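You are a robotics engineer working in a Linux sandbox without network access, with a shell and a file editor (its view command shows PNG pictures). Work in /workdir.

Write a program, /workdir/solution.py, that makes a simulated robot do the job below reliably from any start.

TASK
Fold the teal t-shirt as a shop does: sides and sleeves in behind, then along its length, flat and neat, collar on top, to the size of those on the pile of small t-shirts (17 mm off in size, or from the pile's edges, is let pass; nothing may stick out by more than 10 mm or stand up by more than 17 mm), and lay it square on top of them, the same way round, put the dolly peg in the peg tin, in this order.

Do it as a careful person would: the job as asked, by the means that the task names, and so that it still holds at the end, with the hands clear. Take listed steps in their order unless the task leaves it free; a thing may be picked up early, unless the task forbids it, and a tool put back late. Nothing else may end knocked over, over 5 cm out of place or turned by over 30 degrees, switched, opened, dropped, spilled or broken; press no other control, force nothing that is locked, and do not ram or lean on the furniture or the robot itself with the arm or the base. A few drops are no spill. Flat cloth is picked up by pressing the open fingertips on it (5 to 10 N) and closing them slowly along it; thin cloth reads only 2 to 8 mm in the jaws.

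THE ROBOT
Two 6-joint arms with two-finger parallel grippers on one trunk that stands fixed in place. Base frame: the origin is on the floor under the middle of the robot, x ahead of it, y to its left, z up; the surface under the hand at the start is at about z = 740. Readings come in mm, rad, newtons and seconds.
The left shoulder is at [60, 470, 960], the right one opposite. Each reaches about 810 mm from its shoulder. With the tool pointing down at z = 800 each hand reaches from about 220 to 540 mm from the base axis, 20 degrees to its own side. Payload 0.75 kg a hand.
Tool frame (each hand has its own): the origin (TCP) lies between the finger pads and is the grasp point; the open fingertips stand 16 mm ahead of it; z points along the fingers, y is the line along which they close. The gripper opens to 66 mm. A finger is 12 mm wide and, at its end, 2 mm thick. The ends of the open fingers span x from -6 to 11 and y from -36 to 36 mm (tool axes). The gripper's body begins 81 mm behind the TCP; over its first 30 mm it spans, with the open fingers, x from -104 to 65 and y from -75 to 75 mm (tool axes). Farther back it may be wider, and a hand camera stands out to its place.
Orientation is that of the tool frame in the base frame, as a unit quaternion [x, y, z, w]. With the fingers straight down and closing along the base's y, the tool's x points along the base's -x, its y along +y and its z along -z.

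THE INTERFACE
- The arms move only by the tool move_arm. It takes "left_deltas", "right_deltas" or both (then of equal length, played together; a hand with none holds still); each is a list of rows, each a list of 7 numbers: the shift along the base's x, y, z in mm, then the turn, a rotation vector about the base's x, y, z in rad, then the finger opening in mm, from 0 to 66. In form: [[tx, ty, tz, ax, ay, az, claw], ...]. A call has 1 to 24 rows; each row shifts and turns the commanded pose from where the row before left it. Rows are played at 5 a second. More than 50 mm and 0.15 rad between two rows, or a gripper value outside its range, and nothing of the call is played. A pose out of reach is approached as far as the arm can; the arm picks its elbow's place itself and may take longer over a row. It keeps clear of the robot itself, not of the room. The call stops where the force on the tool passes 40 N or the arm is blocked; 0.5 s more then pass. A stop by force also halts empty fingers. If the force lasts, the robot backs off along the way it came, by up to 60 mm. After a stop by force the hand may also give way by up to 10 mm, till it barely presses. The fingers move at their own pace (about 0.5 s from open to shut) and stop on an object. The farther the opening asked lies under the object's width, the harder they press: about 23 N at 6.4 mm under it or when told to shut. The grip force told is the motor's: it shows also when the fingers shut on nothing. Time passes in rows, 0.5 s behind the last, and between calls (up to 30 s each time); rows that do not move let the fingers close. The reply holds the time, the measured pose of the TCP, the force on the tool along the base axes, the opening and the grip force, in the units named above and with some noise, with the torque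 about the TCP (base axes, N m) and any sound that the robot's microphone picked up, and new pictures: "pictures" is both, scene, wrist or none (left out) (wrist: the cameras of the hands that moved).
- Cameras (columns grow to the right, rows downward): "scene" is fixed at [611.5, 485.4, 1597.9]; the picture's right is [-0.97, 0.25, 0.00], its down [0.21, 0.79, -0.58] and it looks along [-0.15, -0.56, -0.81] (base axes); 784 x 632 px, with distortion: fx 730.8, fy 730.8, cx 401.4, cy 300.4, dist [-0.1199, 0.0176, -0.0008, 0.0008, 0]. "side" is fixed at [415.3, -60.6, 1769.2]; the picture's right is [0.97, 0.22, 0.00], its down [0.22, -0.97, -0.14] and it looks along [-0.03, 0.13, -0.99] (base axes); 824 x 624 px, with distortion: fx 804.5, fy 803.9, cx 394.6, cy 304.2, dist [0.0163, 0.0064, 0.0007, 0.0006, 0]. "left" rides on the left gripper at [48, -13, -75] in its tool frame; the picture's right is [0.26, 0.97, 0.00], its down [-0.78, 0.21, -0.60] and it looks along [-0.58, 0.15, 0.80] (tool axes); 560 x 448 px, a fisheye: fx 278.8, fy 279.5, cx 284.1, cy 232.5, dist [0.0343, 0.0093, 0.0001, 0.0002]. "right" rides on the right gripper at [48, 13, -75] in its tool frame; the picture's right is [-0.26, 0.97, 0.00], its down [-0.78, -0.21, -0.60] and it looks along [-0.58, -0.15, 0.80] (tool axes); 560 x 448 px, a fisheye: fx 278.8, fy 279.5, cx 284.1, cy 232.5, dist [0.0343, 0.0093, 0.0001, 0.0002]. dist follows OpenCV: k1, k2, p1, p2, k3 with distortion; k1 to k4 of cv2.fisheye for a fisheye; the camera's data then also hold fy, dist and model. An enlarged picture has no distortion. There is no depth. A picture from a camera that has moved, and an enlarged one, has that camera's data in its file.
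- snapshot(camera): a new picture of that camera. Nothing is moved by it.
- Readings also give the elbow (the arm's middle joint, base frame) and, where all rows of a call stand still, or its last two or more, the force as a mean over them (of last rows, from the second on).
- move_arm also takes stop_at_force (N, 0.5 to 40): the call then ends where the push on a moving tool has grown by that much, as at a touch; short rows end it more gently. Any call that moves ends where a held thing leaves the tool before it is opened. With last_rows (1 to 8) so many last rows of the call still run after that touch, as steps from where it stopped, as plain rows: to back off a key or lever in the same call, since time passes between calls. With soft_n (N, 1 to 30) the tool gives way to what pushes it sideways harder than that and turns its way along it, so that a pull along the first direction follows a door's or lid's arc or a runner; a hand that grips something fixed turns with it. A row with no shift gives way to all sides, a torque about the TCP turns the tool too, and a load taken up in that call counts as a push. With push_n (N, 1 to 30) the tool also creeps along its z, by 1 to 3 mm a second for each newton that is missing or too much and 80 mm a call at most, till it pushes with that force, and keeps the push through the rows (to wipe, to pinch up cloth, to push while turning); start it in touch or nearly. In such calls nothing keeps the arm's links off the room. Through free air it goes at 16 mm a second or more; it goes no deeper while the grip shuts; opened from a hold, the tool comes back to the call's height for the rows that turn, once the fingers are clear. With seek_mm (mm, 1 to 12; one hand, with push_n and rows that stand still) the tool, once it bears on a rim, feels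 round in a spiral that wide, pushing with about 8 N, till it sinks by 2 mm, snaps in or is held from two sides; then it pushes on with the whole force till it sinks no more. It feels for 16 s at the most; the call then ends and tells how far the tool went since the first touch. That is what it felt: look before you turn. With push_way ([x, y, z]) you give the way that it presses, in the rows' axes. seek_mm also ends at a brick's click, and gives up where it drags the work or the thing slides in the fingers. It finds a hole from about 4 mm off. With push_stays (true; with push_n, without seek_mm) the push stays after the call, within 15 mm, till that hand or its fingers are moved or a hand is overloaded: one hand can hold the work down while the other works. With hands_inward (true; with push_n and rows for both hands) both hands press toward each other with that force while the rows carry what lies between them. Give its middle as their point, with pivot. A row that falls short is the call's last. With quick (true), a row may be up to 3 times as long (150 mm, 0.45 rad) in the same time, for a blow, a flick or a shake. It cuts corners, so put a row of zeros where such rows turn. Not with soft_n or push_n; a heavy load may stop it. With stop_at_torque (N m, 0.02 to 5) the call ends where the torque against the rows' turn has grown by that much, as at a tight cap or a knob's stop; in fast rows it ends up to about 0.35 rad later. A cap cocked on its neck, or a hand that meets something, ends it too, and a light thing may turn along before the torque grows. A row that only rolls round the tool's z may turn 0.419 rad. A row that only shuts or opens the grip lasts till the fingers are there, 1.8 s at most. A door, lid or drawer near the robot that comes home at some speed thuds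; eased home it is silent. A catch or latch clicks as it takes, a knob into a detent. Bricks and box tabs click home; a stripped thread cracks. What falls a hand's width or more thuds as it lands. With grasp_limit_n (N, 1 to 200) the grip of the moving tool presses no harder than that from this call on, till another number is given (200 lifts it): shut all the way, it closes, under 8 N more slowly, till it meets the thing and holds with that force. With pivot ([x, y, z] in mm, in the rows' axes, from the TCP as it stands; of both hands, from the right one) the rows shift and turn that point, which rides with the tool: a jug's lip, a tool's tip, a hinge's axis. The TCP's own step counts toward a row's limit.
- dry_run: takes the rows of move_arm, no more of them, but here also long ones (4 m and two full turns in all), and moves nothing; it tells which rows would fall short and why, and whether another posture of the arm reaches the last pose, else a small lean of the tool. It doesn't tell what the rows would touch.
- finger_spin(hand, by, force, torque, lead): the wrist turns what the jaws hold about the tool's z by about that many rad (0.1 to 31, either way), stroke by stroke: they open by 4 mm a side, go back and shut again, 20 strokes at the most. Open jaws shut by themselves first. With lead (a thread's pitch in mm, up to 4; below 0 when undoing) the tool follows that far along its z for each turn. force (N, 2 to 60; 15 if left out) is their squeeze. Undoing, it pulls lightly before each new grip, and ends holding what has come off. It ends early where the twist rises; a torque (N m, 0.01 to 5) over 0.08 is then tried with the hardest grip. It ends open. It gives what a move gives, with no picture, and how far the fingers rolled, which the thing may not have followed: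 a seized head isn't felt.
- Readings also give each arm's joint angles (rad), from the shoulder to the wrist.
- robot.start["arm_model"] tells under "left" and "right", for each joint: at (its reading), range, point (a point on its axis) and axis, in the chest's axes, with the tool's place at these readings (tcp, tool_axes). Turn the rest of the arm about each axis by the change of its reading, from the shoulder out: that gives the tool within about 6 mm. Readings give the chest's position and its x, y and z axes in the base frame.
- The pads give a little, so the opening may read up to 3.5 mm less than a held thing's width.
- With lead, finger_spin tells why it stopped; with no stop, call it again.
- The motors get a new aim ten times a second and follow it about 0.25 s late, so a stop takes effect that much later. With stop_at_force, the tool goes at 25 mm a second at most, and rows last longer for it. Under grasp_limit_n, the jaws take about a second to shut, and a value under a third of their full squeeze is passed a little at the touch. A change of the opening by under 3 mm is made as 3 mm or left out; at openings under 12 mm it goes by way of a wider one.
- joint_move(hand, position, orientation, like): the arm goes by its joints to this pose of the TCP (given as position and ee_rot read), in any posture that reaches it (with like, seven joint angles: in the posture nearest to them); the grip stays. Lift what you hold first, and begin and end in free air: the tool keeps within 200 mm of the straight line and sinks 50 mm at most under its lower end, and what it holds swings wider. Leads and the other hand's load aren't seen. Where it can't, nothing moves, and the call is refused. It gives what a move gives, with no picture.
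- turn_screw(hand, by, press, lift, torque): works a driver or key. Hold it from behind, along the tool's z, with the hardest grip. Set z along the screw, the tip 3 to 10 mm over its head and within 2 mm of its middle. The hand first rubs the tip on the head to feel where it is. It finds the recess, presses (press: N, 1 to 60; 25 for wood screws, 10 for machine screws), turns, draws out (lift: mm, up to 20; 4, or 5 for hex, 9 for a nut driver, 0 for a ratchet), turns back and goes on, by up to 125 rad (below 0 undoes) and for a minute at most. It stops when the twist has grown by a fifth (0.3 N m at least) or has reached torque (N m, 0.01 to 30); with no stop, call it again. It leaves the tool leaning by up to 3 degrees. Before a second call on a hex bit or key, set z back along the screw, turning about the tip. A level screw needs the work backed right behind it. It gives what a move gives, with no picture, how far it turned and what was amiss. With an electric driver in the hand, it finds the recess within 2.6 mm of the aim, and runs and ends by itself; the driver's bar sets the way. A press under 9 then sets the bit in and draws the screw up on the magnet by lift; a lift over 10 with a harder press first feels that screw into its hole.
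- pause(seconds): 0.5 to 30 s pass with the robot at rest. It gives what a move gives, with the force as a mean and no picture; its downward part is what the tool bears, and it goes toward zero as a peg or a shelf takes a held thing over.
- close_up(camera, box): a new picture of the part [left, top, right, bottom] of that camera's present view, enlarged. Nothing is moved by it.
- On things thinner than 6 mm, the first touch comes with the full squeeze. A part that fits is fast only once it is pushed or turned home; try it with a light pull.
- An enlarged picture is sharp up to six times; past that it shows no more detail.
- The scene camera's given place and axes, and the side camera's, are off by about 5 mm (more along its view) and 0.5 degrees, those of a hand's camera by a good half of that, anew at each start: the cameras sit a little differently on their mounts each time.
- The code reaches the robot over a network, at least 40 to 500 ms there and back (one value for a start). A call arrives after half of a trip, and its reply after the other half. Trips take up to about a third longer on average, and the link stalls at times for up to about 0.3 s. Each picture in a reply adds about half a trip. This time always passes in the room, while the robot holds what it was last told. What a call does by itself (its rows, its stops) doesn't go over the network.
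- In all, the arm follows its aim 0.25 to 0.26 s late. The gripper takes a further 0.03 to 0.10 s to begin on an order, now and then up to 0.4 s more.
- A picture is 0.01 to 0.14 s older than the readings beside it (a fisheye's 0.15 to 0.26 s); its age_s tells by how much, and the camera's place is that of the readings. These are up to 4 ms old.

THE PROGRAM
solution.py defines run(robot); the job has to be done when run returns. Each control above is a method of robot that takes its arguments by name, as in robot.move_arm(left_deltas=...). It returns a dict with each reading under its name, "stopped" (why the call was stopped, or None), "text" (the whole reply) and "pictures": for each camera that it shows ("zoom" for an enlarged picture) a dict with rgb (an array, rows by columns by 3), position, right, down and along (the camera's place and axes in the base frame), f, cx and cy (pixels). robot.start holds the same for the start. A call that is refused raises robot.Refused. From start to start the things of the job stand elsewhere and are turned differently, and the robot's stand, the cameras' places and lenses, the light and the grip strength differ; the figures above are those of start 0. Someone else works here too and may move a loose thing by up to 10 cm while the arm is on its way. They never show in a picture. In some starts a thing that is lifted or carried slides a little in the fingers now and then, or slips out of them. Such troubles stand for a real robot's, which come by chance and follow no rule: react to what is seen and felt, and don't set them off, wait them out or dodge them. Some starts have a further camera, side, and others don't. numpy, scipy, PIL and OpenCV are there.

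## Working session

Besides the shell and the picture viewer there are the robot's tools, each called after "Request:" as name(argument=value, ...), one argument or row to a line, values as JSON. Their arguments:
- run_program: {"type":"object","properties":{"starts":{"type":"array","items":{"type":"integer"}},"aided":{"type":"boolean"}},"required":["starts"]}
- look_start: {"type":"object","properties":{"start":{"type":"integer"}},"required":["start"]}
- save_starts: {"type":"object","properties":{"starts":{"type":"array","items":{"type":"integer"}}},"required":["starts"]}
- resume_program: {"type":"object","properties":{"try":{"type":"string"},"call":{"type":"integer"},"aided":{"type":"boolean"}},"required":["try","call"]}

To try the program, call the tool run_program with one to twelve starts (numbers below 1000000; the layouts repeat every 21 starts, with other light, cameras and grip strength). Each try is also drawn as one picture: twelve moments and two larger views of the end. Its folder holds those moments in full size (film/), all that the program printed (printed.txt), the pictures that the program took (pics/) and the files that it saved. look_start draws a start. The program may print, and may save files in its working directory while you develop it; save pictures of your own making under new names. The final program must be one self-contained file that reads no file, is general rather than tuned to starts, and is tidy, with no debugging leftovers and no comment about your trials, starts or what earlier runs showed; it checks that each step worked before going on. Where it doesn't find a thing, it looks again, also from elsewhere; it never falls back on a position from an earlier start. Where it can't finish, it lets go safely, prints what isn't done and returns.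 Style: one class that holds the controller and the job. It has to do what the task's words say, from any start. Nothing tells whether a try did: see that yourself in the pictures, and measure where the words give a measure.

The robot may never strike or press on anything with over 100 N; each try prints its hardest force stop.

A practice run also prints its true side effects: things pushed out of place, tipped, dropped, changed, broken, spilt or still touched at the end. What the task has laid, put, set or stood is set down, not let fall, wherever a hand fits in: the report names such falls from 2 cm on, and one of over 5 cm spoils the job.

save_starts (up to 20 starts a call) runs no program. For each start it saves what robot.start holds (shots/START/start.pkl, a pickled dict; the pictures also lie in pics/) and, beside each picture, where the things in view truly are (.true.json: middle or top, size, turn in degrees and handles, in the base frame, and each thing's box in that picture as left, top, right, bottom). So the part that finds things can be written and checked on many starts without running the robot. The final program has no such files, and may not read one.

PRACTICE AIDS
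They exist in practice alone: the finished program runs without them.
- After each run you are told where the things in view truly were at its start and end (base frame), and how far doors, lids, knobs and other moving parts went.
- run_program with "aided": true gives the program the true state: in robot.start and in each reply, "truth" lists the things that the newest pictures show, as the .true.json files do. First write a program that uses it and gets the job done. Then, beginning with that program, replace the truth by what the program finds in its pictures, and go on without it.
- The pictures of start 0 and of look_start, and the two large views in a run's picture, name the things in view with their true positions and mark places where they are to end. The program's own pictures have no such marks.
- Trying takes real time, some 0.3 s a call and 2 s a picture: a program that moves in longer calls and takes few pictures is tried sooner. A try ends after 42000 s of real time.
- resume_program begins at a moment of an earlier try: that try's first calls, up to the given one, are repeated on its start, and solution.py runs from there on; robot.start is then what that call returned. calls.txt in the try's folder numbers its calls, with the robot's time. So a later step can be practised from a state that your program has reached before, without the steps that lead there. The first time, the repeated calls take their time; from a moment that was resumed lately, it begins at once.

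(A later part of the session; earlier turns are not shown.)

```bash
cd /workdir; cat src/f_fold.py
```

```text
    # ---- Folding

    def fold_over(self, bites):
        """Fold the cloth over: lead each bite in an arch to where its shift ends, and stroke it flat at its landing height."""
        tracks = {}
        for hand, bite in bites.items():
            rise = 0.4 * norm(bite.shift)
            tracks[hand] = [vec(*(bite.held + bite.shift * (1 - np.cos(a)) / 2), rise * np.sin(a) + bite.landing * min(a / 1.5, 1))
                            for a in np.linspace(0, np.pi - np.arcsin(min(24 / rise, 0.8)), 7)[1:]]
        if not self.lead(tracks, step=30):
            return False
        self.release({hand: 30 * unit(bite.shift) for hand, bite in bites.items()}, 40)
        return True

    def fold_side(self, at, hand, edge, landing):
        """Fold the side and the sleeve at this hand over the back, so that the fold comes to lie on the line edge.

        The other hand takes the hem's corner; where it does not reach, this hand folds one after the other.
        """
        side, other, line = SIDE[hand], HANDS[hand == "left"], self.cloth.outline
        index = norm(line - self.edge_bite(at, side * 1.9, (-50, 60)).point).argmin() - int(side * 10 / CELL)
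        sleeve = self.edge_bite(at, side * 1.7, (280, 292), crease=SLEEVE_CREASE, landing=LOW + landing)
        corner = self.bite(line[index % len(line)], at[2] + side * 1.7, crease=CORNER_CREASE, landing=LOW + 4)
        together = {hand: sleeve, other: corner}
        for bites in [together] if self.pinch_poses(together) else [{hand: corner}, {hand: sleeve}]:
            if not self.pinch(bites):
                return False
            for bite in bites.values():
                x, y = unplace(bite.mapped, at)
                bite.shift = 2 * (edge(x) + side * bite.crease - y) * way(at[2] + np.pi / 2)
            if not self.fold_over(bites):
                return False
        return True

    def right_edge(self, at):
        """The line for the second side's fold: along the first, with the collar midway between them."""
        left = side_edge(self.cloth, at, 1, 30, 380)
        at_collar = (left(380) - HALF_FOLDED + neck(self.cloth, at)) / 2 - HALF_FOLDED
        return np.poly1d(np.polyfit((30, 380), (left(30) - 2 * HALF_FOLDED + 6, at_collar), 1))

    def fold_hem(self, strip):
        """Fold the hem up toward the collar, so that the length is that of the shirts on the pile."""
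        bites = {hand: self.edge_bite(strip.at, SIDE[hand] * 2.36, (-50, 60), depth=17, opening=44, thickness=18, landing=LOW + 16)
                 for hand in HANDS}
        if not self.pinch(bites):
            return False
        held = {hand: unplace(bite.mapped, strip.at) for hand, bite in bites.items()}
        crease, aside = strip.high[0] - FOLDED_LENGTH - CROSS_CREASE, (held["left"] + held["right"])[1] / 2 - 3
        for hand, bite in bites.items():
            bite.shift = place(vec(2 * (crease - held[hand][0]), 3 * SIDE[hand] - aside), vec(0, 0, strip.at[2]))
        return self.fold_over(bites)

    def slide(self, at, goal):
        """Pull the folded shirt over the table to a place, by the corners of its fold."""
        bites = {hand: self.edge_bite(at, SIDE[hand] * 2.36, depth=15, opening=42, thickness=22) for hand in HANDS}
        if not self.pinch(bites):
            return False
        ends = {hand: place(unplace(self.tip(hand)[:2], at), goal) for hand in HANDS}
        if not self.lead({hand: [vec(*self.tip(hand)[:2], 12), vec(*ends[hand], 12)] for hand in HANDS}, goal[2] - at[2], 30):
            return False
        self.release({hand: vec(0, 0) for hand in HANDS})
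        return True

    def checked(self, done, shape, at):
        """After a step, how the shirt lies against the shape that it should have now."""
        if not done:
            self.put_down()
        return lie(self.look_at_shirt(14 if shape is FOLDED else 9), shape, at)

    def fold(self, at):
        """Fold the spread shirt and bring it near. Returns how it lies then, or None if a fold went wrong."""
        for hand, shape, landing in (("left", HALF_DONE, 6), ("right", STRIP, 14)):
            edge = np.poly1d([HALF_FOLDED + 6]) if hand == "left" else self.right_edge(at)
            for _ in range(3):
                fit = self.checked(self.fold_side(at, hand, edge, landing), shape, at)
                if max(fit.low[1] * SIDE[hand], fit.high[1] * SIDE[hand]) < 190:
                    break
            if fit.overlap < 0.75:
                return None
            at = fit.at
        for _ in range(3):
            strip = squared(self.cloth, at, 200, 380)
            fit = self.checked(self.fold_hem(strip), FOLDED, vec(*place(vec(strip.high[0] - 110, 0), strip.at), strip.at[2]))
            if fit.high[0] - fit.low[0] < 370:
                break
        near = vec(PICK_DISTANCE, self.bench[1] - 20, 0)
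        for _ in range(4):
            if fit.overlap < 0.65:
                return None
            if norm(fit.at[:2] - near[:2]) < 35:
                return squared(self.cloth, fit.at, -85, 65)
            done = self.slide(fit.at, near)
            fit = self.checked(done, FOLDED, near if done else fit.at)
        return None

    # ---- Stacking

    def over_pile(self):
        """A view of the pile from straight above, or from as near to that as the arm reaches."""
        pile = self.things["pile"]
        heading = outward("right", pile)
        for back, height in product(range(0, 300, 20), (390, 350, 310)):
            pose = make_pose((*(pile[:2] - back * way(heading)), PILE_TOP + height), heading, np.arctan(back / height) + 0.17, CAMERA_DOWN)
            pose[:3] -= tool_frame(pose)[1] @ RIGHT_CAMERA
            if reachable("right", pose, 0.5):
                return self.look_from({"right": pose})[0]
        raise Unfinished("the pile is out of reach")

    def look_at_pile(self):
        """The pile's place, its x toward the collars: the end with the darker neckline."""
        at = self.locate("pile", "right")
        view, z = self.over_pile(), PILE_TOP - 9
        depth = depth_in(ndimage.binary_fill_holes(largest(from_above(view, view.masks.pile, z) > 0.5)))
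        shade = from_above(view, view.masks.val, z)
        fits = [settle(depth, border(FOLDED), vec(*at[:2], wrap(at[2] + half))) for half in (0, np.pi)]
        self.things["pile"] = max(fits, key=lambda at: np.mean(
            sample(shade, place(NECKLINE - vec(18, 0), at)) - sample(shade, place(NECKLINE, at))))
        return self.things["pile"]

    def scoop(self, edge, slant):
        """Slide the right hand's lower finger under the folded shirt, from its corner along the edge, and grip all layers."""
        arm = self.arms["right"]

        def at(x, y, z, opening=62):
            return opened(edge_pose(edge, (x, y, arm.floor + z), 0.82 + 0.13 * opening / 62, -slant), opening)

        if not self.travel({"right": at(-92, -15, 25)}, 62):
            return False
        self.move({"right": [at(-92, -15, -4)]}, step=12)
        arm.floor = np.clip(arm.floor + self.tip("right")[2] - at(0, 0, 0)[2], TABLE - 2, TABLE + 10)
        if self.move({"right": [at(-92, -15, 3), at(-92, 6, 1.5), at(0, SCOOP - 8, 2)]}, step=14):
            self.move({"right": [(at(0, SCOOP - 8 * gap / 62, 2.5, gap), gap) for gap in (46, 32, 18, 0, 0)]}, step=15)
        return self.holds(["right"])

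    @staticmethod
    def way_onto(goal):
        """The poses that lay the hanging shirt on a place, with the fingers as little aslant as their reach allows."""
        best = None
        for slant in (0, 0.2, 0.35, 0.5):
            wanted = [edge_pose(goal, (x, y, PILE_TOP + z), *angles, slant) for x, y, z, *angles in SWEEP + LAY_BACK]
            poses = [in_reach(pose, 30) for pose in wanted]
            cost = 1.5 * slant + (abs(np.subtract(poses, wanted)) @ make_pose((0.05, 0.05, 0), tilt=1)).max()
            if best is None or cost < best.cost:
                best = Bag(cost=cost, slant=slant, sweep=poses[:len(SWEEP)], back=poses[len(SWEEP):])
            if best.cost < 1.5 * (slant + 0.15):
                break
        return best

    def stack(self, folded, pile):
        """Take the folded shirt by its right side, let it hang, and lay it on the pile, turned front up."""
        edge = vec(*place(vec(folded.high[0] - SCOOP_FROM_COLLAR, -folded.width / 2), folded.at), folded.at[2])
        goal = vec(*place(vec((folded.high[0] - folded.low[0]) / 2 - SCOOP_FROM_COLLAR, 0), pile), pile[2])
        path = self.way_onto(goal)
        if not self.scoop(edge, path.slant):
            return False
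        floor, (x, y, z, *angles) = self.arms["right"].floor, APPROACH
        lift = [in_reach(edge_pose(edge, (0, y, floor + z), tilt, -path.slant * tilt / 0.82, path.slant * (1 - tilt / 0.82)), 3000, 0.6)
                for y, z, tilt in LIFT]
        approach = [in_reach(edge_pose(goal, (x, y, PILE_TOP + z), *angles, path.slant), 200)]
        for poses, step in ((lift, 35), (approach, 48), (path.sweep, 35), (path.back, 25)):
            if not (self.move({"right": poses}, step) and self.holds(["right"])):
                return False
        end = opened(path.back[-1], 28)
        out = [in_reach(end + make_pose(place(shift, vec(0, 0, pile[2]))), 30, 0.3)
               for shift in ((-8, SCOOP + 16, 12), (-8, SCOOP + 22, 90))]
        self.move({"right": [(end, 36), *out]}, step=22)
        return True

    def look_on_pile(self):
        """How the shirt lies on the pile, in the pile's frame; None if it is not face up on it, or the pile has been moved."""
        pile, view = self.things["pile"], self.over_pile()
        cloth = cloth_map([view], PILE_TOP + 14)
        fit = cloth and lie(cloth, FOLDED, pile)
        beside = draw(place(FOLDED * 2, pile)) & ~draw(place(FOLDED * 1.2, pile))
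        moved = (from_above(view, view.masks.pile, PILE_TOP - 9)[beside] > 0.5).sum() * CELL ** 2 > 1500
        if moved or not fit or fit.overlap < 0.6 or len(cloth.duck) < 10 * DUCK_CELLS:
            return None
        local = unplace(cloth.outline, pile)
        return Bag(corners=corner_offsets(cloth, fit.at, pile), overlap=fit.overlap, size=fit.high - fit.low,
                   over=np.r_[-local.min(0), local.max(0)] - np.tile(PILE_SIZE, 2) / 2)

    def touch(self, track, heading):
        """Lead the right hand's fingertips along a track (x, y, height, opening) over the pile's top."""
        tips = place(np.array(track)[:, :3] + vec(0, 0, PILE_TOP), self.things["pile"])
        option = next(pose_options("right", tips[norm(tips - SHOULDER["right"]).argmax()], heading, 0.1), None)
        stops = [(make_pose(tip, *option.pose[3:5]), point[3]) for tip, point in zip(tips, track)] if option else []
        if stops and self.travel({"right": stops[0][0]}, stops[0][1]):
            self.move({"right": stops[1:]}, step=16)

    def stretch(self, lying):
        """Draw out the wrinkle that hanging leaves across the shirt: press the fingers on either side of it and open them."""
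        middle = lying.corners.mean(0)
        self.touch([(*(middle + point), z, opening) for point in STRETCHES
                    for z, opening in ((58, 40), (6, 40), (6, 53), (6, 66), (6, 66), (52, 66))], self.things["pile"][2] - np.pi / 2)

    def square_up(self):
        """Stroke the shirt's corners to those of the pile. Returns how it lies then."""
        lying = self.look_on_pile()
        for _ in range(6):
            stroke = lying and smoothing_stroke(lying.corners)
            if not stroke:
                break
            start, end = stroke
            self.touch([(*start, 53, 24), (*start, 3, 24), (*end, 3, 24), (*end, 60, 24)], outward("right", self.things["pile"]))
            lying = self.look_on_pile()
        return lying

    def made_neat(self):
        """Stretch, square and pat the shirt on the pile. Returns whether its shape, size and edges are then the pile's."""
        lying = self.look_on_pile()
        for _ in range(2):
            if lying:
                self.stretch(lying)
            if not (lying and self.square_up()):
                return False
            self.touch([(*point, z, 36) for point in PATS for z in (47, 1, 47)], self.things["pile"][2] - np.pi / 2)
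            lying = self.look_on_pile()
            if lying and lying.overlap > 0.87 and -16 < lying.over.min() and lying.over.max() < 10 and abs(lying.size - PILE_SIZE).max() < 15:
                return True
        return False

    # ---- The job

    def choose_bench(self):
        """The place for the hem: best within reach of both hands, with the shirt on the table and clear of the pile."""
        places = np.array(list(product(np.arange(268.0, 600, 4), np.arange(-200, 201, 4), [0])))
        room = np.minimum(self.room - 10, -depth_in(draw(place(FOLDED, self.things["pile"]))) - 35)
        lack = np.maximum(-sample(room, place_all(border(SHIRT), places)).min(1), 0)
        reach = np.max([norm(places[:, :2] + vec(300, 0) - SHOULDER[hand][:2]) for hand in HANDS], axis=0)
        self.bench = places[(reach + 10 * lack).argmin()]

    def fold_and_stack(self):
        """Fold the shirt and lay it on the pile; begin anew where it slips or comes out untidy."""
        self.choose_bench()
        for name in ("tin", "peg"):
            self.clear_away(name)
        laid = 0
        for _ in range(7):
            folded = self.fold(self.spread())
            if folded is None:
                continue
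            if not self.stack(folded, self.look_at_pile()):
                self.put_down()
                continue
            if self.made_neat():
                return
            laid += 1
            if laid == LAY_ATTEMPTS:
                raise Unfinished("the t-shirt is on the pile, but not as neatly as asked")
        raise Unfinished("the t-shirt is not folded and on the pile")

    def stand_clear(self):
        """Lay down what the hands still hold, and take them out of the way."""
        self.put_down()
        self.travel({hand: self.own(hand, REST) for hand in HANDS}, 66)

    def attempt(self, step):
        """Do a step, or say why it is not done. Returns whether it is done."""
        try:
            step()
        except (Unfinished, self.robot.Refused) as trouble:
            print(f"Not done ({step.__name__.replace('_', ' ')}): {trouble}")
            with suppress(self.robot.Refused):
                for hand in HANDS:
                    self.take_stock(hand, [self.arms[hand].pose])
                self.stand_clear()
            return False
        return True

    def run(self):
        if self.attempt(self.survey):
            for step in (self.fold_and_stack, self.put_tin_back, self.put_peg_in_tin, self.stand_clear):
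                self.attempt(step)


def run(robot):
    ShirtFolder(robot).run()
```

```bash
cd /workdir; cat src/a_geometry.py src/b_vision.py
```

```text
"""Fold the teal t-shirt, lay it on the pile, then put the dolly peg in the peg tin.

Lengths are in mm and angles in rad, in the base frame. A hand pose is the array
[x, y, z, heading, tilt, roll, slant]: where the fingertips are, the way the hand leans, how far
it leans from straight down, its turn about the fingers, and its turn about their closing line.
"""
from contextlib import suppress
from itertools import islice, permutations, product
from types import SimpleNamespace as Bag

import cv2
import numpy as np
from scipy import ndimage
from scipy.optimize import least_squares
from scipy.spatial.transform import Rotation

HANDS = ("left", "right")
SIDE = {"left": 1.0, "right": -1.0}
TABLE = 740.0

# The arm: links, joint axes, and how its soft joints lag (degrees; plain, and per unit of load).
SHOULDER = {hand: np.array([60.0, 470.0 * SIDE[hand], 960.0]) for hand in HANDS}
UPPER_ARM, FOREARM, WRIST, FINGERTIP = 305.9, 300.0, 199.7, 16.0
JOINT_AXES = (2, 1, 1, 0, 1, 0)
TOOL_AXES = np.array([[0.0, 0, 1], [0, 1, 0], [-1, 0, 0]])
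SAG = np.radians([0, -1.28, -0.35, 0, -0.5, 0])
FRICTION = np.radians([0.22, 0.54, 0.13, 0.22, 0.28, 0.25])
LOAD_FRICTION = np.radians([0, 0.66, 0.81, 0, 0.3, 0])

# The front top edge of the trunk, which is wider than the table.
TRUNK = np.array([160.0, 0, 840])
# Balls (x, y, z, radius in tool axes) that cover a gripper with its brackets.
GRIPPER = np.array([
    [2, 0, 0, 22], [0, -18, -35, 32], [0, 18, -35, 32], [0, -50, -92, 36], [0, 50, -92, 36],
    [45, 0, -90, 36], [-60, 0, -105, 34], [-104, 0, -118, 44], [0, 0, -130, 50], [0, 0, -190, 50]], float)
# Outline of one finger as its camera sees it (tool axes, y from the finger's inner face).
FINGER = np.array([
    [-5, -1, 17], [-5, 3, 17], [8, -1, 17], [26, -4, -62], [22, 46, -70], [-20, -3, -70],
    [-12, 50, -44], [-12, 30, -24], [14, 46, -38]], float)
# The right hand's camera, from the fingertips (tool axes), and the roll at which it looks back under a leaning hand.
RIGHT_CAMERA, CAMERA_DOWN = np.array([48.0, 13, -91]), 2.8

# The top view of the table: row = x, column = y.
CELL = 2.0
GRID = np.stack(np.meshgrid(np.arange(100, 960, CELL), np.arange(-960, 620, CELL), indexing="ij"), -1)


def vec(*values):
    return np.array(values, float)


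def norm(v):
    return np.linalg.norm(v, axis=-1)


def unit(v):
    return np.asarray(v, float) / max(norm(v), 1e-9)


def bearing(v):
    return np.arctan2(v[..., 1], v[..., 0])


def way(angle):
    return np.stack([np.cos(angle), np.sin(angle)], -1)


def left_of(v):
    return vec(-v[1], v[0])


def wrap(angle, period=2 * np.pi):
    return (angle + period / 2) % period - period / 2


def turn(axis, angle):
    """Rotation matrix about the x (0), y (1) or z (2) axis."""
    m, i, j = np.eye(3), (axis + 1) % 3, (axis + 2) % 3
    m[i, i] = m[j, j] = np.cos(angle)
    m[j, i], m[i, j] = np.sin(angle), -np.sin(angle)
    return m


def place(points, at):
    """Points of a thing's own frame, moved to at = (x, y, turn)."""
    out = np.array(points, float)
    out[..., :2] = out[..., :2] @ turn(2, at[2])[:2, :2].T + at[:2]
    return out


def place_all(points, places):
    """Points of a thing's own frame at each of many places."""
    x, y = np.asarray(points, float).T[:2, :, None]
    return places[:, None, :2] + x * way(places[:, 2:]) + y * way(places[:, 2:] + np.pi / 2)


def unplace(points, at):
    return (np.asarray(points, float) - at[:2]) @ turn(2, at[2])[:2, :2]


def make_pose(tip, heading=0.0, tilt=0.0, roll=0.0, slant=0.0):
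    return vec(*tip, heading, tilt, roll, slant)


def raised(z):
    """The change of a pose that lifts it by z."""
    return make_pose((0, 0, z))


def tool_frame(pose):
    axes = turn(2, pose[3]) @ turn(1, np.pi - pose[4]) @ turn(2, pose[5]) @ turn(1, -pose[6])
    return pose[:3] - FINGERTIP * axes[:, 2], axes


def arm_chain(hand, q):
    """Forward kinematics: the TCP, the tool's axes, and each joint's axis and place."""
    frame, point, axes, points = np.eye(3), SHOULDER[hand], [], []
    for axis, length, angle in zip(JOINT_AXES, (0, UPPER_ARM, FOREARM, 0, WRIST, 0), q):
        axes.append(frame[:, axis])
        points.append(point)
        frame = frame @ turn(axis, angle)
        point = point + frame[:, 0] * length
    return point, frame @ TOOL_AXES, np.array(axes), np.array(points)


def arm_joints(hand, tcp, axes):
    """Inverse kinematics, elbow up."""
    w = tcp - WRIST * axes[:, 2] - SHOULDER[hand]
    d = np.clip(norm(w), 50, UPPER_ARM + FOREARM - 0.01)
    lift = np.arccos((UPPER_ARM ** 2 + d * d - FOREARM ** 2) / (2 * UPPER_ARM * d))
    bend = np.arccos((d * d - UPPER_ARM ** 2 - FOREARM ** 2) / (2 * UPPER_ARM * FOREARM))
    base, pitch = bearing(w), -np.arctan2(w[2], norm(w[:2])) - lift
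    m = (turn(2, base) @ turn(1, pitch + bend)).T @ axes @ TOOL_AXES.T
    return vec(base, pitch, bend, np.arctan2(m[1, 0], -m[2, 0]), np.arccos(np.clip(m[0, 0], -1, 1)),
               np.arctan2(m[0, 1], m[0, 2]))


def reachable(hand, pose, bend=0.4):
    """Whether a pose keeps the elbow bent by so much, the joints in their ranges and the gripper off the trunk."""
    tcp, axes = tool_frame(pose)
    q = arm_joints(hand, tcp, axes)
    if not (bend < q[2] < 2.7 and -3.0 < q[1] < -0.23 and abs(q[3]) < 2.4 and 0.33 < q[4] < 2.1 and abs(q[5]) < 2.9):
        return False
    beyond = np.maximum(tcp + GRIPPER[:, :3] @ axes.T - TRUNK, 0)
    return (np.hypot(beyond[:, 0], beyond[:, 2]) - GRIPPER[:, 3]).min() > 15


def joint_lag(hand, q, going):
    """How far the command has to lead each joint, for the ways (-1 to 1) in which they last moved."""
    tcp, _, axes, points = arm_chain(hand, q)
    load = np.zeros(6)
    for mass, at, last in ((1.03, points[2], 1), (0.68, points[3], 2), (1.0, tcp, 5)):
        load[:last + 1] -= mass * np.cross(axes, at - points)[:last + 1, 2] / 1000
    return SAG * load + going * (FRICTION + LOAD_FRICTION * abs(load))


def outward(hand, point):
    """The bearing of a point from the hand's shoulder."""
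    return bearing(point[..., :2] - SHOULDER[hand][:2])


def holding(grasp, at, skew=0.0):
    """The pose of a grasp (given in a thing's own frame) on the thing at a place, or None if it is out of reach."""
    if norm(at[:2] - SHOULDER[grasp.hand][:2]) > 680 + 200 * grasp.tilt:
        return None
    tip = place(grasp.tip, at)
    home = outward(grasp.hand, tip)
    pose = make_pose(tip, home + wrap(at[2] + grasp.heading + skew - home), grasp.tilt)
    return pose if abs(pose[3] - home) < 2.2 and reachable(grasp.hand, pose) else None


def edge_pose(at, tip, tilt, twist=0.0, slant=0.0):
    """A pose that holds an edge which runs along a frame's x; the fingers tilt toward its y and slant toward its x."""
    return make_pose(place(tip, at), at[2] + np.pi / 2 + twist, tilt, np.pi / 2, slant)


def opened(pose, opening):
    """The pose in which the lower of two open fingertips is where the shut ones are in this pose."""
    across = tool_frame(pose)[1][:, 1]
    return pose + make_pose(across * np.sign(across[2]) * opening / 2)


def in_reach(pose, stiffness, bend=0.45):
    """The nearest pose that the right hand reaches: drawn in, or tilted, a rad counting as so many mm."""
    inward = -way(outward("right", pose))
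    changes = sorted(product(np.arange(0, 260, 8), np.arange(-1.2, 1.21, 0.06)), key=lambda c: c[0] + stiffness * abs(c[1]))
    poses = (pose + make_pose((*back * inward, 0), tilt=tilt) for back, tilt in changes)
    return next((near for near in poses if abs(near[4]) < 1.35 and reachable("right", near, bend)), pose)


def arm_balls(hand, tcp, axes):
    """Middles and radii of balls that cover an arm."""
    shoulder, elbow, wrist = arm_chain(hand, arm_joints(hand, tcp, axes))[3][1:4]
    links = np.vstack([np.linspace(wrist, elbow, 7), np.linspace(elbow, shoulder, 7)])
    return np.vstack([tcp + GRIPPER[:, :3] @ axes.T, links]), np.r_[GRIPPER[:, 3], [45.0] * 14]


def balls_gap(a, b):
    return (norm(a[0][:, None] - b[0]) - a[1][:, None] - b[1]).min()


def clearance(poses):
    """The gap between the two arms in these poses."""
    return balls_gap(*(arm_balls(hand, *tool_frame(poses[hand])) for hand in HANDS))


def pose_options(hand, tip, heading, tilt):
    """The poses with the fingertips at tip that the arm reaches, best first: near a heading and tilt, the elbow bent."""
    home = outward(hand, tip)
    heading = home + wrap(heading - home)
    steepest = np.interp(tip[2] - TABLE, (5, 110, 300), (0.84, 1.2, 1.6))
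    leans = np.array(list(product([heading, *(home + np.arange(-2.1, 2.2, 0.14))],
                                  [min(tilt, steepest), *np.arange(steepest, -0.1, -0.06)])))
    along = np.c_[np.sin(leans[:, 1:]) * way(leans[:, 0]), -np.cos(leans[:, 1])]
    stretch = norm(tip - (WRIST + FINGERTIP) * along - SHOULDER[hand])
    costs = (leans - (heading, tilt)) ** 2 @ (1, 0.6) + (np.maximum(stretch - 560, 0) / 50) ** 2
    for i in np.argsort(costs):
        pose = make_pose(tip, *leans[i])
        if stretch[i] < 600 and reachable(hand, pose):
            yield Bag(pose=pose, cost=costs[i], balls=arm_balls(hand, *tool_frame(pose)))


def poses_at(tips, likes):
    """For each hand a pose at its tip, near its liked (heading, tilt), the hands clear of each other; or None."""
    for count in (1, 12, 70, 250):
        options = [list(islice(pose_options(hand, tips[hand], *likes[hand]), count)) for hand in tips]
        for choice in sorted(product(*options), key=lambda choice: sum(option.cost for option in choice)):
            if len(choice) == 1 or balls_gap(choice[0].balls, choice[1].balls) > 18:
                return {hand: option.pose for hand, option in zip(tips, choice)}
    return None


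def project(view, points):
    """Pixels of points in a view; far outside the picture where the camera cannot see them."""
    p = (points - view.position) @ view.axes
    r = np.hypot(p[..., 0], p[..., 1]) + 1e-9
    k = view.dist
    if view.fisheye:
        t = np.arctan2(r, p[..., 2])
        flat = p[..., :2] * (t * (1 + t * t * (k[0] + t * t * (k[1] + t * t * (k[2] + t * t * k[3])))) / r)[..., None]
        hidden = t > 2.0
    else:
        flat = p[..., :2] / np.maximum(p[..., 2:], 1e-3)
        x, y = flat[..., 0], flat[..., 1]
        s = np.minimum(x * x + y * y, 2.0)
        flat = flat * (1 + s * (k[0] + s * (k[1] + s * k[4])))[..., None] + np.stack(
            [2 * k[2] * x * y + k[3] * (s + 2 * x * x), k[2] * (s + 2 * y * y) + 2 * k[3] * x * y], -1)
        hidden = s > 1.5
    return np.where(hidden[..., None], -1e4, flat * view.focal + view.centre)


def ground(view, pixels, z):
    """Where the rays through some pixels meet the height z."""
    m = (np.asarray(pixels, float).reshape(-1, 1, 2) - view.centre) / view.focal
    undo = cv2.fisheye.undistortPoints if view.fisheye else cv2.undistortPoints
    rays = np.c_[undo(m, np.eye(3), view.dist)[:, 0], np.ones(len(m))] @ view.axes.T
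    return (view.position + rays * ((z - view.position[2]) / np.minimum(rays[:, 2], -1e-3))[:, None])[:, :2]


def from_above(view, image, z, grid=GRID):
    """An image of a view, drawn on the grid at the height z."""
    uv = project(view, np.dstack([grid, np.full(grid.shape[:2], z)])).astype(np.float32)
    return cv2.remap(image.astype(np.float32), uv[..., 0], uv[..., 1], cv2.INTER_LINEAR)


def cells(points):
    """Grid (column, row) of table points."""
    return ((np.asarray(points)[..., :2] - GRID[0, 0]) / CELL)[..., ::-1]


def sample(image, points):
    at = np.moveaxis(cells(points)[..., ::-1], -1, 0)
    return ndimage.map_coordinates(np.asarray(image, np.float32), at, order=1, mode="nearest")


def draw(polygon):
    mask = np.zeros(GRID.shape[:2], np.uint8)
    return cv2.fillPoly(mask, [np.int32(cells(polygon) * 16)], 1, shift=4) > 0


def depth_in(mask):
    """Distance to the mask's border, positive inside."""
    inside, outside = (cv2.distanceTransform(np.uint8(m), cv2.DIST_L2, 5).clip(0, 1000) for m in (mask, ~mask))
    return CELL * np.where(mask, inside - 0.5, 0.5 - outside)


def largest(mask):
    count, labels, stats, _ = cv2.connectedComponentsWithStats(np.uint8(mask), connectivity=4)
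    return labels == 1 + stats[1:, cv2.CC_STAT_AREA].argmax() if count > 1 else mask


def outline(mask):
    """The border of a mask as table points, counterclockwise, one for each cell's length."""
    line = max(cv2.findContours(np.uint8(mask), cv2.RETR_EXTERNAL, cv2.CHAIN_APPROX_NONE)[0], key=len)[:, 0]
    line = ndimage.gaussian_filter1d(line[:, ::-1] * CELL + GRID[0, 0], 1.0, axis=0, mode="wrap")
    line = line if cv2.contourArea(np.float32(line), True) > 0 else line[::-1]
    run = np.r_[0, np.cumsum(norm(np.diff(line, axis=0)))]
    return np.stack([np.interp(np.arange(0, run[-1], CELL), run, c) for c in line.T], -1)


def border(polygon):
    ends = zip(polygon, np.roll(polygon, -1, axis=0))
    return np.vstack([np.linspace(a, b, int(norm(b - a) / 6), endpoint=False) for a, b in ends])


def settle(depth, points, at):
    """The place near at where the points lie best on a mask's border, given the depth in that mask."""
    return least_squares(lambda at: sample(depth, place(points, at)), at, loss="soft_l1", f_scale=2,
                         x_scale=(1, 1, 0.01), max_nfev=60).x


def colour_masks(rgb, white):
    """Which pixels show what, by their colour against the table's."""
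    light = cv2.GaussianBlur(rgb, (0, 0), 0.7).astype(np.float32) / np.float32(white)
    hue, sat, val = cv2.split(cv2.cvtColor(light, cv2.COLOR_RGB2HSV))
    level = np.percentile(val, 97)
    return Bag(
        teal=(hue > 150) & (hue < 215) & (sat > 0.27) & (val > 0.04 * level),
        tin=((hue < 14) | (hue > 340)) & (sat > 0.42) & (val > 0.1 * level),
        pile=(hue > 14) & (hue < 34) & (sat > 0.45) & (val > 0.25 * level),
        peg=(hue > 22) & (hue < 52) & (sat > 0.2) & (val > 0.3 * level),
        duck=(hue > 38) & (hue < 75) & (sat > 0.35) & (val > 0.25 * level),
        table=(sat < 0.16) & (val > 0.62 * level),
        dark=(sat < 0.45) & (val < 0.3 * level), val=val / level)


def mirrored(half):
    """A whole outline from its left half."""
    half = np.array(half, float)
    return np.vstack([half, half[::-1] * vec(1, -1)])


def rounded_box(length, width, radius, heights):
    ring = [vec(length / 2 - radius, width / 2 - radius) * np.sign(way(a)) + radius * way(a)
            for a in np.arange(0.01, 6.28, np.pi / 8)]
    return np.array([[*p, TABLE + z] for z in heights for p in ring])


# The solid things: points on their skin (long side along x), and the height of their middle.
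PILE_TOP, PILE_SIZE = TABLE + 62, vec(226, 186)
FOLDED = mirrored([(97, 0), (101, 32), (108, 50), (89, 89), (-10, 89), (-98, 83), (-106, 72), (-109, 0)])
NECKLINE = vec(100, 0) - vec(57, 55) * way(np.linspace(-1.1, 1.1, 15))
THINGS = {
    "tin": Bag(skin=np.vstack([rounded_box(149, 99, 19, (6, 49)), rounded_box(140, 90, 15, (1,))]), z=TABLE + 25),
    "peg": Bag(skin=np.vstack([rounded_box(107, 15, 6, (7,)), rounded_box(100, 8, 3, (1, 14))]), z=TABLE + 7),
    "pile": Bag(skin=np.array([[*p, z] for p in FOLDED for z in (PILE_TOP - 11, PILE_TOP - 4)]), z=PILE_TOP - 8)}
SPOKES = np.array([way(a) for a in np.arange(6) * np.pi / 6])


def extent(pixels):
    """Middle and half width of a blob along each spoke."""
    along = pixels @ SPOKES.T
    return np.array([along.max(0) + along.min(0), along.max(0) - along.min(0)]) / 2


def sightings(view, name):
    """The blobs of a view that could be the thing, each with its rough place and whether it is wholly seen."""
    thing, found = THINGS[name], []
    count, labels, stats, _ = cv2.connectedComponentsWithStats(np.uint8(getattr(view.masks, name)))
    for label in 1 + np.flatnonzero(stats[1:, cv2.CC_STAT_AREA] > 40):
        blob = np.uint8(labels == label)
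        ring = cv2.dilate(blob, np.ones((7, 7))) > blob
        hull = cv2.convexHull(cv2.findNonZero(blob))[:, 0].astype(float)
        spots = ground(view, hull, thing.z)
        if spots[:, 0].min() < 120 or abs(spots).max() > 960 or blob.sum() < 0.45 * cv2.contourArea(np.float32(hull)):
            continue
        centre = vec(*cv2.minAreaRect(np.float32(spots))[0])
        seen = extent(hull) + [[0], [0.5]]
        turns = np.arange(0, 2 * np.pi if name == "pile" else np.pi, 0.05)
        misfit = [abs(extent(project(view, place(thing.skin, vec(*centre, a))))[1] - seen[1]).mean() for a in turns]
        whole = view.free[ring].all() and view.masks.dark[ring].mean() < 0.3
        if min(misfit) < 1 + (0.13 if whole or name == "peg" else 0.3) * seen[1].mean():
            found.append(Bag(view=view, seen=seen, whole=whole, at=vec(*centre, turns[np.argmin(misfit)])))
    return found


def sighting_error(sighting, name, at):
    model = extent(project(sighting.view, place(THINGS[name].skin, at)))
    return ((model - sighting.seen) * [[0.6], [0.25]]).ravel()


def agreeing(found, within):
    """The biggest group of sightings that tell the same place."""
    groups = [[b for b in found if norm(a.at[:2] - b.at[:2]) < within] for a in found]
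    return max(groups, key=lambda g: len({id(s.view) for s in g}), default=[])


def sharpness(view):
    """How well a view shows each cell of the table: better from near and from straight above."""
    ray = np.dstack([GRID, np.full(GRID.shape[:2], TABLE)]) - view.position
    return ray[..., 2] ** 2 / (ray * ray).sum(-1) ** 2


def table_room(views, used):
    """Each cell's distance from the table's near edges: long straight steps in brightness around the used cells."""
    inside = GRID[used].mean(0)
    slope, total = 0, 1e-12
    for view in views:
        m = view.masks
        plain = view.free & (cv2.dilate(np.uint8(m.teal | m.tin | m.duck), np.ones((5, 5))) == 0)
        weight = cv2.erode(np.uint8(from_above(view, plain, TABLE) > 0.99), np.ones((9, 9))) * sharpness(view)
        shade = cv2.GaussianBlur(np.log(from_above(view, m.val, TABLE) + 0.15), (0, 0), 1.5)
        slope = slope + np.dstack(np.gradient(shade)) * weight[..., None]
        total = total + weight
    slope = slope / total[..., None]
    steep = (norm(slope) > 0.006) & (GRID[..., 0] > 200)
    points, slope = GRID[steep] - inside, slope[steep]

    def edge(angle):
        square = -slope @ way(angle) > 0.9 * norm(slope)
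        reach = np.int32(np.clip(points[square] @ way(angle) / CELL, 0, 599))
        length = CELL * np.bincount(reach, np.minimum(norm(slope[square]) / 0.015, 1), 600)
        length[:int(((GRID[used] - inside) @ way(angle)).max() / CELL) - 10] = 0
        strong = np.flatnonzero(length > max(260, 0.5 * length.max()))
        return length.max(), (strong[0] + length[strong[0]:strong[0] + 8].argmax()) * CELL if len(strong) else 2000

    skew = max(np.radians(np.arange(-60, 60, 0.7)), key=lambda a: edge(a + np.pi)[0] + edge(a + np.pi / 2)[0])
    rooms = [edge(skew + a)[1] - (GRID - inside) @ way(skew + a) for a in np.arange(1, 4) * np.pi / 2]
    return np.minimum(np.min(rooms, axis=0), GRID[..., 0] - 200)


def cloth_pixels(view):
    """The pixels that show the shirt, its print included."""
    teal = view.masks.teal & view.free
    whole = ndimage.binary_fill_holes(teal)
    labels = cv2.connectedComponents(np.uint8(view.masks.duck & view.free))[1]
    for label in np.unique(labels[cv2.dilate(np.uint8(teal), np.ones((5, 5))) > 0])[1:]:
        blob = np.uint8(labels == label)
        if teal[cv2.dilate(blob, np.ones((7, 7))) > cv2.dilate(blob, np.ones((3, 3)))].mean() > 0.4:
            whole |= cv2.dilate(blob, np.ones((3, 3))) > 0
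    return ndimage.binary_fill_holes(whole)


def cloth_map(views, z=TABLE + 4, carve=40):
    """The shirt from above, as the best views of each cell show it; the others cut up to carve mm off its rim."""
    votes, duck = np.zeros((2, *GRID.shape[:2]))
    seen, bare = np.zeros((2, *GRID.shape[:2]), bool)
    for view in views:
        pixels = cloth_pixels(view)
        sees = from_above(view, view.free & (pixels | ~view.masks.dark), z) > 0.99
        vote = sees * (from_above(view, cv2.GaussianBlur(np.float32(pixels), (0, 0), 0.6), z) - 0.5)
        votes += vote * sharpness(view) ** 2
        duck = np.maximum(duck, from_above(view, view.masks.duck & pixels, z))
        seen |= sees
        bare |= vote < 0
    cloth = (votes > 0) & ~(bare & (depth_in(votes > 0) < carve))
    mask = largest(cv2.morphologyEx(np.uint8(cloth), cv2.MORPH_OPEN, np.ones((3, 3))) > 0)
    area = mask.sum() * CELL ** 2
    if area < 6000:
        return None
    mask = ndimage.binary_fill_holes(mask)
    rim = cv2.dilate(np.uint8(mask), np.ones((5, 5))) > mask
    return Bag(mask=mask, area=area, centre=GRID[mask].mean(0), outline=outline(mask), depth=depth_in(mask),
               duck=GRID[mask & (duck > 0.5)], hidden=1 - seen[rim].mean(), views=views)
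```

```bash
cd /workdir; cat src/b_wshirt.py src/c_control.py
```

```text
# The shirt in its own frame: the origin in the middle of the hem, x toward the collar.
HALF_WIDTH, LENGTH, HALF_FOLDED, FOLDED_LENGTH = 156.0, 428.0, 91.0, 231.0
SIDE_OUT = [(0, 0), (0, HALF_WIDTH), (245, HALF_WIDTH), (226, 182), (298, 234), (385, 135), (LENGTH, 48), (LENGTH - 9, 0)]
SIDE_IN = [(0, 0), (0, HALF_FOLDED), (406, HALF_FOLDED), (LENGTH, 48), (LENGTH - 9, 0)]
SHIRT, STRIP = mirrored(SIDE_OUT), mirrored(SIDE_IN)
HALF_DONE = np.vstack([SIDE_IN, SHIRT[len(SIDE_OUT):]])
QUARTERS = np.array([(1, 1), (1, -1), (-1, -1), (-1, 1)], float)
# The folded shirt follows a stroke only after so much of it, and drifts by so much besides.
STROKE_SLACK, STROKE_DRIFT = 11.0, vec(2, -5)


def corners(cloth, radius=28):
    """The outline's convex corners, each with the way it points and how sharp it is (0 straight, 0.5 square)."""
    disc = np.array([r * way(a) for r in np.linspace(0.3, 1, 4) * radius for a in np.arange(24) * np.pi / 12])
    covered = sample(cloth.mask, cloth.outline[:, None] + disc)
    sharp = 1 - 2 * covered.mean(1)
    peaks = np.flatnonzero((sharp == ndimage.maximum_filter1d(sharp, 21, mode="wrap")) & (sharp > 0.12))
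    return [Bag(index=i, point=cloth.outline[i], out=-unit(covered[i] @ disc), sharp=sharp[i]) for i in peaks]


def edges(cloth):
    """The stretches of the outline from corner to corner, counterclockwise, the most like the hem first."""
    found = []
    for first, second in permutations(corners(cloth), 2):
        span = second.point - first.point
        line = np.roll(cloth.outline, -first.index, axis=0) - first.point
        end = (second.index - first.index) % len(line)
        bulge = abs(line[:end] @ left_of(unit(span))).max()
        steps = np.array([20, 45, 70])
        sides = np.vstack([line[-steps], line[(end + steps) % len(line)] - span])
        slants = wrap(bearing(sides) - bearing(span) - np.pi / 2)
        doubt = ((norm(span) - 303) / 28) ** 2 + (bulge / 24) ** 2 + np.log1p((slants / 0.45) ** 2).sum() / 1.5
        found.append(Bag(ends=(first, second), length=norm(span), bulge=bulge, doubt=doubt,
                         frame=vec(*(first.point + span / 2), bearing(span) + np.pi / 2)))
    return sorted(found, key=lambda edge: edge.doubt)


def lie(cloth, shape, at):
    """How the cloth lies against a shape: the shape's place, their overlap, and the cloth's bounds in that frame."""
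    at = settle(cloth.depth, border(shape), at)
    mask, local = draw(place(shape, at)), unplace(cloth.outline, at)
    return Bag(at=at, overlap=(mask & cloth.mask).sum() / (mask | cloth.mask).sum(), low=local.min(0), high=local.max(0))


def sleeve_area(cloth, at):
    """How much cloth lies beside the body, on the side where it is less."""
    x, y = unplace(GRID[cloth.mask], at).T
    return min(((x > 190) & (y * side > HALF_WIDTH - 6)).sum() for side in (1, -1)) * CELL ** 2


def side_edge(cloth, at, side, start, end):
    """The straight line y(x), in a frame, along one side of the cloth between two values of x."""
    x, y = unplace(cloth.outline, at).T
    along = (x > start) & (x < end) & (y * side > 0)
    return np.poly1d(np.polyfit(x[along], y[along], 1))


def neck(cloth, at):
    """The y, in a frame, of the middle between the two high points beside the collar."""
    x, y = unplace(cloth.outline, at).T
    return max(np.arange(-30, 31), key=lambda middle: sum(x[abs(y - middle - side) < 4].max(initial=0) for side in (50, -50)))


def squared(cloth, at, start, end):
    """A folded shirt in the frame midway between a stretch of its sides: its bounds, and its width there."""
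    left, right = (side_edge(cloth, at, side, start, end) for side in (1, -1))
    middle = (left + right) / 2
    at = vec(*place(vec(0, middle(0)), at), at[2] + np.arctan(middle[1]))
    local = unplace(cloth.outline, at)
    return Bag(at=at, low=local.min(0), high=local.max(0), width=(left - right)((start + end) / 2))


def corner_offsets(cloth, at, goal):
    """How far the folded shirt's corners lie from their places at a goal; what sticks out of it counts half."""
    points, local = QUARTERS * vec(90, 80), unplace(cloth.outline, goal)
    offsets = unplace(place(points, at), goal) - points
    return offsets + ((local.min(0) + local.max(0)) / 2 - offsets.mean(0)) / 2


def smoothing_stroke(offsets):
    """Start and end of a stroke that draws out the corner which falls most short of its place; None if none does."""
    short = np.maximum(-offsets * QUARTERS, 0)
    worst = norm(short).argmax()
    if norm(short[worst]) < 5:
        return None
    pull = 0.6 * short[worst] * QUARTERS[worst] - 0.4 * offsets[worst]
    stroke = unit(pull) * min(0.9 * norm(pull) + STROKE_SLACK, 45) - STROKE_DRIFT
    end = QUARTERS[worst] * vec(62, 50) + stroke * min(0.5, 20 / norm(stroke))
    return end - stroke, end


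# Poses of the right hand (the left one mirrors them): out of the way, and three that overlook the table.
REST = (300, -470, 1080, 0, 0, 0)
ACROSS = (460, -215, 1160, 0.8, 0.43, 2.0)
OVER = (378, -185, 1140, 0.5, 0.1, -1.45)
WIDE = (400, -556, 1210, 0.5, 0.25, 1.7)
# Close looks at the solid things: distance, and heading off the arm's own.
CLOSE_LOOKS = {"tin": ((230, 0.0),), "peg": ((200, 0.9), (110, 0.0)), "pile": ((340, 0.8), (340, 0.0))}
# Where they can be gripped (place in their own frame, the jaws' lie, a penalty), and what the jaws then read.
GRASPS = {"peg": [(0, 0, 2, 0, 0)],
          "tin": [(x, y, 28, 0, abs(x) / 150) for x in (-35, 0, 35) for y in (-49, 49)]
          + [(x, 0, 28, np.pi / 2, 0.4) for x in (-74, 74)]}
GRIPPED = {"peg": (8, 19), "tin": (0.6, 7)}
# Where the peg fits into the tin: how far beside its middle, and how much turned.
BERTHS = [(0, 0), (0, -0.3), (0, 0.3), (0, -0.6), (0, 0.6), (-18, 0), (18, 0)]
# The height from which the shirt hangs free, and the one at which it is let go.
HANG, LOW = 440.0, 8.0
# A fold: how far outside the wanted edge its crease is aimed, at the sleeve, at the hem's corner, and across the shirt.
SLEEVE_CREASE, CORNER_CREASE, CROSS_CREASE = 12.0, 4.0, 14.0
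# How far ahead the folded shirt is taken up; the jaws reach so far over its edge, so far from its collar end.
PICK_DISTANCE, SCOOP, SCOOP_FROM_COLLAR = 490.0, 36.0, 104.0
# The fingertips' way up from that edge (y, height, tilt), and their way over the pile (x, y, height, tilt, twist):
# they sweep the hanging shirt across it, which tucks the free sleeve under, and then lay it back over that sleeve.
LIFT = [(40, 22, 0.45), (54, 50, 0.1), (81, 85, 0), (116, 135, 0), (96, 270, 0)]
APPROACH = (0, 170, 214, -0.2, 0)
SWEEP = [(-9, -60, 204, -0.2, 0.11), (-15, -122, 172, -0.2, 0.11)]
LAY_BACK = [(-5, -104, 130, -0.4, 0.11), (6, -45, 99, -0.9, 0.04), (3, 20, 58, -1.2, -0.04), (0, 59, 15, -1.25, -0.06),
            (0, 49, 13, -1.25, -0.06)]
# Where the shirt on the pile is stretched by opening the fingers on it, and where it is patted flat.
STRETCHES = [(0, -62), (0, -25), (0, 45), (0, -66)]
PATS = [(x, side * y) for x, side, ys in ((66, 1, 5), (30, -1, 4), (-2, 1, 5), (-38, -1, 4), (-72, 1, 5))
        for y in 35 * (np.arange(ys) - (ys - 1) / 2)]
# How often the shirt is laid on the pile at most.
LAY_ATTEMPTS = 3
# Under this area the shirt is a heap; over so many cells of its print, it lies face up.
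HEAP_AREA, DUCK_CELLS = 55000, 30
# What must be clear for the folding, about the middle of the hem.
WORK_AREA = mirrored([(-70, 0), (-70, 250), (320, 270), (440, 150), (460, 0)])


class Unfinished(Exception):
    """A step of the job could not be done."""


class ShirtFolder:
    """The controller and the job."""

    def __init__(self, robot):
        self.robot, self.reply = robot, robot.start
        # What the calibration finds. A hand: six joint offsets, then the turn and shift of its camera.
        self.errors = {"left": np.zeros(12), "right": np.zeros(12), "scene": np.zeros(6), "side": np.zeros(6)}
        self.white, self.things, self.homes, self.arms = {}, {}, {}, {}
        self.room, self.cloth, self.bench = None, None, vec(300, 0, 0)
        self.last_held = np.zeros((2, 2))
        for hand in HANDS:
            self.arms[hand] = Bag(grip=66, floor=TABLE + 4)
            self.take_stock(hand, [self.own(hand, REST)])

    # ---- Readings

    def measured(self, hand):
        return vec(*self.reply[hand + "_position"]), Rotation.from_quat(self.reply[hand + "_ee_rot"]).as_matrix()

    def joints(self, hand):
        return arm_joints(hand, *self.measured(hand))

    def gap(self, hand):
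        return self.reply[hand + "_finger_gap"]

    def tip(self, hand):
        """Where the fingertips truly are."""
        tcp, axes = arm_chain(hand, self.joints(hand) + self.errors[hand][:6])[:2]
        return tcp + FINGERTIP * axes[:, 2]

    def actual(self, hand, like):
        """The pose that the hand is in, with the roll and the slant of the pose like."""
        axes = self.measured(hand)[1] @ turn(1, like[6]) @ turn(2, -like[5])
        tip = self.tip(hand)
        heading = like[3] + wrap(bearing(axes[:, 1]) - np.pi / 2 - like[3])
        return make_pose(tip, heading, np.arctan2(axes[:2, 2] @ way(heading), -axes[2, 2]), *like[5:])

    # ---- Motion

    @staticmethod
    def between(hand, start, goal, share):
        """A pose on the way; leaning further, or drawn in, where it would be out of reach."""
        pose = start + (goal - start) * share
        for extra in np.copysign(np.arange(0, 0.6, 0.04), np.cos(pose[3] - outward(hand, pose))):
            leaning = pose + make_pose((0, 0, 0), tilt=extra)
            if share == 1 or reachable(hand, leaning, 0.3):
                return leaning
        tcp, axes = tool_frame(pose)
        stretch = tcp - WRIST * axes[:, 2] - SHOULDER[hand]
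        return pose - make_pose(unit(stretch) * max(norm(stretch) - 597, 0))

    def aim(self, hand, pose):
        """The command that brings the hand to a pose, allowing for sag and friction."""
        arm = self.arms[hand]
        q = arm_joints(hand, *tool_frame(pose)) - self.errors[hand][:6]
        arm.going = np.clip(arm.going + (q - arm.q) / 0.004, -1, 1)
        arm.q = q
        lead = q + joint_lag(hand, q, arm.going)
        lead[2] = max(lead[2], 0.16)
        return arm_chain(hand, lead)[:2]

    def move(self, plan, step=45.0, **options):
        """Play a plan: for each hand that moves, equally many stops, each a pose or (pose, opening).

        A pose of None stays where the hand is. Returns whether the whole plan was played.
        """
        stops = {hand: [s if isinstance(s, tuple) else (s, None) for s in plan[hand]] for hand in plan}
        rows = {hand: [] for hand in plan}
        for leg in zip(*stops.values()):
            start = {hand: self.arms[hand].pose for hand in plan}
            goal = {hand: start[hand] if pose is None else pose for hand, (pose, _) in zip(plan, leg)}
            grips = {hand: (self.arms[hand].grip, self.arms[hand].grip if grip is None else grip)
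                     for hand, (_, grip) in zip(plan, leg)}
            count = max(max(norm((goal[h] - start[h])[:3]) / step, norm((goal[h] - start[h])[3:]) / 0.13) for h in plan)
            for share in np.linspace(0, 1, max(2, int(np.ceil(count)) + 1))[1:]:
                poses = {hand: self.between(hand, start[hand], goal[hand], share) for hand in plan}
                shifts = {}
                for hand, pose in poses.items():
                    arm = self.arms[hand]
                    tcp, axes = self.aim(hand, pose)
                    shifts[hand] = np.r_[tcp - arm.command[0], Rotation.from_matrix(axes @ arm.command[1].T).as_rotvec()]
                    arm.command, arm.pose, arm.grip = (tcp, axes), pose, grips[hand][1]
                most = 2.95 if options.get("quick") else 1
                parts = max(1, *(int(np.ceil(max(norm(s[:3]) / 49.5, norm(s[3:]) / 0.149) / most)) for s in shifts.values()))
                for hand, shift in shifts.items():
                    rows[hand] += [Bag(row=[*map(float, shift / parts), float(self.arms[hand].grip)], pose=poses[hand])] * parts
        total = len(rows[next(iter(plan))])
        size = int(np.ceil(total / np.ceil(total / 24)))
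        for first in range(0, total, size):
            batch = {hand + "_deltas": [r.row for r in rows[hand][first:first + size]] for hand in plan}
            self.reply = self.robot.move_arm(**batch, **options)
            if self.reply["stopped"] or "out of reach" in self.reply["text"]:
                for hand in plan:
                    self.take_stock(hand, [r.pose for r in rows[hand][first:first + size]])
                return False
        return True

    def take_stock(self, hand, poses):
        """Guess the command from the readings, as after a move along these poses that was cut short."""
        arm = self.arms[hand]
        arm.pose = self.actual(hand, min(poses, key=lambda p: norm(p[:3] - self.tip(hand))))
        arm.q, arm.going, arm.doubt = self.joints(hand), np.zeros(6), 5.0
        arm.command = arm_chain(hand, arm.q + joint_lag(hand, arm.q, arm.going))[:2]

    def learn(self, hand):
        """In free air, how far the hand is off tells where its command truly is."""
        arm = self.arms[hand]
        share = arm.doubt / (arm.doubt + 1)
        (tcp, axes), (meant, meant_axes) = self.measured(hand), arm_chain(hand, arm.q)[:2]
        twist = Rotation.from_matrix(axes @ meant_axes.T) ** share
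        arm.command = arm.command[0] + share * (tcp - meant), twist.as_matrix() @ arm.command[1]
        arm.doubt = share + 0.02

    # ---- Cameras

    def view(self, name, picture=None):
        """A picture with its camera's data and its colour masks."""
        if picture is None:
            picture = self.robot.snapshot(camera=name)["pictures"][name]
        u, _, v = np.linalg.svd(np.column_stack([picture["right"], picture["down"], picture["along"]]))
        view = Bag(name=name, rgb=picture["rgb"], given=(vec(*picture["position"]), u @ v),
                   focal=vec(picture["f"], picture.get("fy", picture["f"])), centre=vec(picture["cx"], picture["cy"]),
                   fisheye=picture.get("model") == "fisheye", dist=vec(*picture.get("dist", [0] * 5)))
        free = np.zeros(view.rgb.shape[:2], np.uint8)
        free[2:-2, 2:-2] = 1
        if name in HANDS:
            tcp, axes = self.measured(name)
            view.q = self.joints(name)
            view.position, view.axes = view.given
            view.given = (view.position - tcp) @ axes, axes.T @ view.axes
            free &= cv2.circle(np.zeros_like(free), np.int32(view.centre).tolist(), 310, 1, -1)
            for side in (1, -1):
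                finger = (FINGER + vec(0, self.gap(name) / 2, 0)) * vec(1, side, 1)
                edges = np.linspace(finger[:, None], finger[None], 6).reshape(-1, 3)
                cv2.fillConvexPoly(free, cv2.convexHull(np.int32(project(view, tcp + edges @ axes.T))), 0)
            free = cv2.erode(free, np.ones((7, 7)))
        self.orient(view, self.errors)
        for hand in set(HANDS) - {name}:
            middles, radii = arm_balls(hand, *self.measured(hand))
            for pixel, size in zip(project(view, middles), 1.35 * radii / norm(middles - view.position)):
                cv2.circle(free, np.int32(pixel).tolist(), int(size * view.focal[0]), 0, -1)
        view.free = free > 0
        if name not in self.white:
            self.white[name] = self.table_colour(view)
        view.masks = colour_masks(view.rgb, self.white[name])
        return view

    @staticmethod
    def table_colour(view):
        rgb = view.rgb[view.free].astype(float)
        high, low = rgb.max(1), rgb.min(1)
        pale = (high > 0.7 * np.percentile(high, 95)) & (high - low < 0.3 * high)
        return np.median(rgb[pale], axis=0)

    @staticmethod
    def orient(view, errors):
        """Set a view's true place and axes from the calibration."""
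        error, (position, axes) = errors[view.name], view.given
        position, axes = position + error[-3:], axes @ cv2.Rodrigues(error[-6:-3].copy())[0]
        if view.name in HANDS:
            tcp, tool = arm_chain(view.name, view.q + error[:6])[:2]
            position, axes = tcp + tool @ position, tool @ axes
        view.position, view.axes = position, axes

    def calibrate(self, views):
        """Find the errors of arms and cameras, and the solid things' places, from how all views agree."""
        found = {name: agreeing([s for view in views for s in sightings(view, name)], 70) for name in THINGS}
        rough = {name: max(group, key=lambda s: (s.whole, s.seen[1].mean())).at for name, group in found.items() if group}
        found = {name: [s for s in found[name] if s.whole] for name in rough}
        spread = np.r_[np.tile(np.r_[0.02, 0.025, 0.025, 0.045, 0.04, 0.045, [0.005] * 3, [2.0] * 3], 2),
                       np.tile(np.r_[[0.007] * 3, [4.0] * 3], 2)]

        def unpack(x):
            errors = dict(zip(self.errors, np.split(x[:36] * spread, (12, 24, 30))))
            return errors, dict(zip(found, x[36:].reshape(-1, 3) * vec(10, 10, 0.1)))

        def misfit(x):
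            errors, places = unpack(x)
            for view in views:
                self.orient(view, errors)
            misses = [sighting_error(s, name, places[name]) for name in found for s in found[name]]
            return np.concatenate([x[:36], 0.05 * (x - start)[36:], *misses])

        start = np.concatenate([np.zeros(36), *(at / vec(10, 10, 0.1) for at in rough.values())])
        fit = least_squares(misfit, start, loss="soft_l1", max_nfev=40, diff_step=1e-4)
        fit = least_squares(misfit, fit.x, loss="cauchy", f_scale=1.5, max_nfev=20, diff_step=1e-4)
        misfit(fit.x)
        self.errors, self.things = unpack(fit.x)
```

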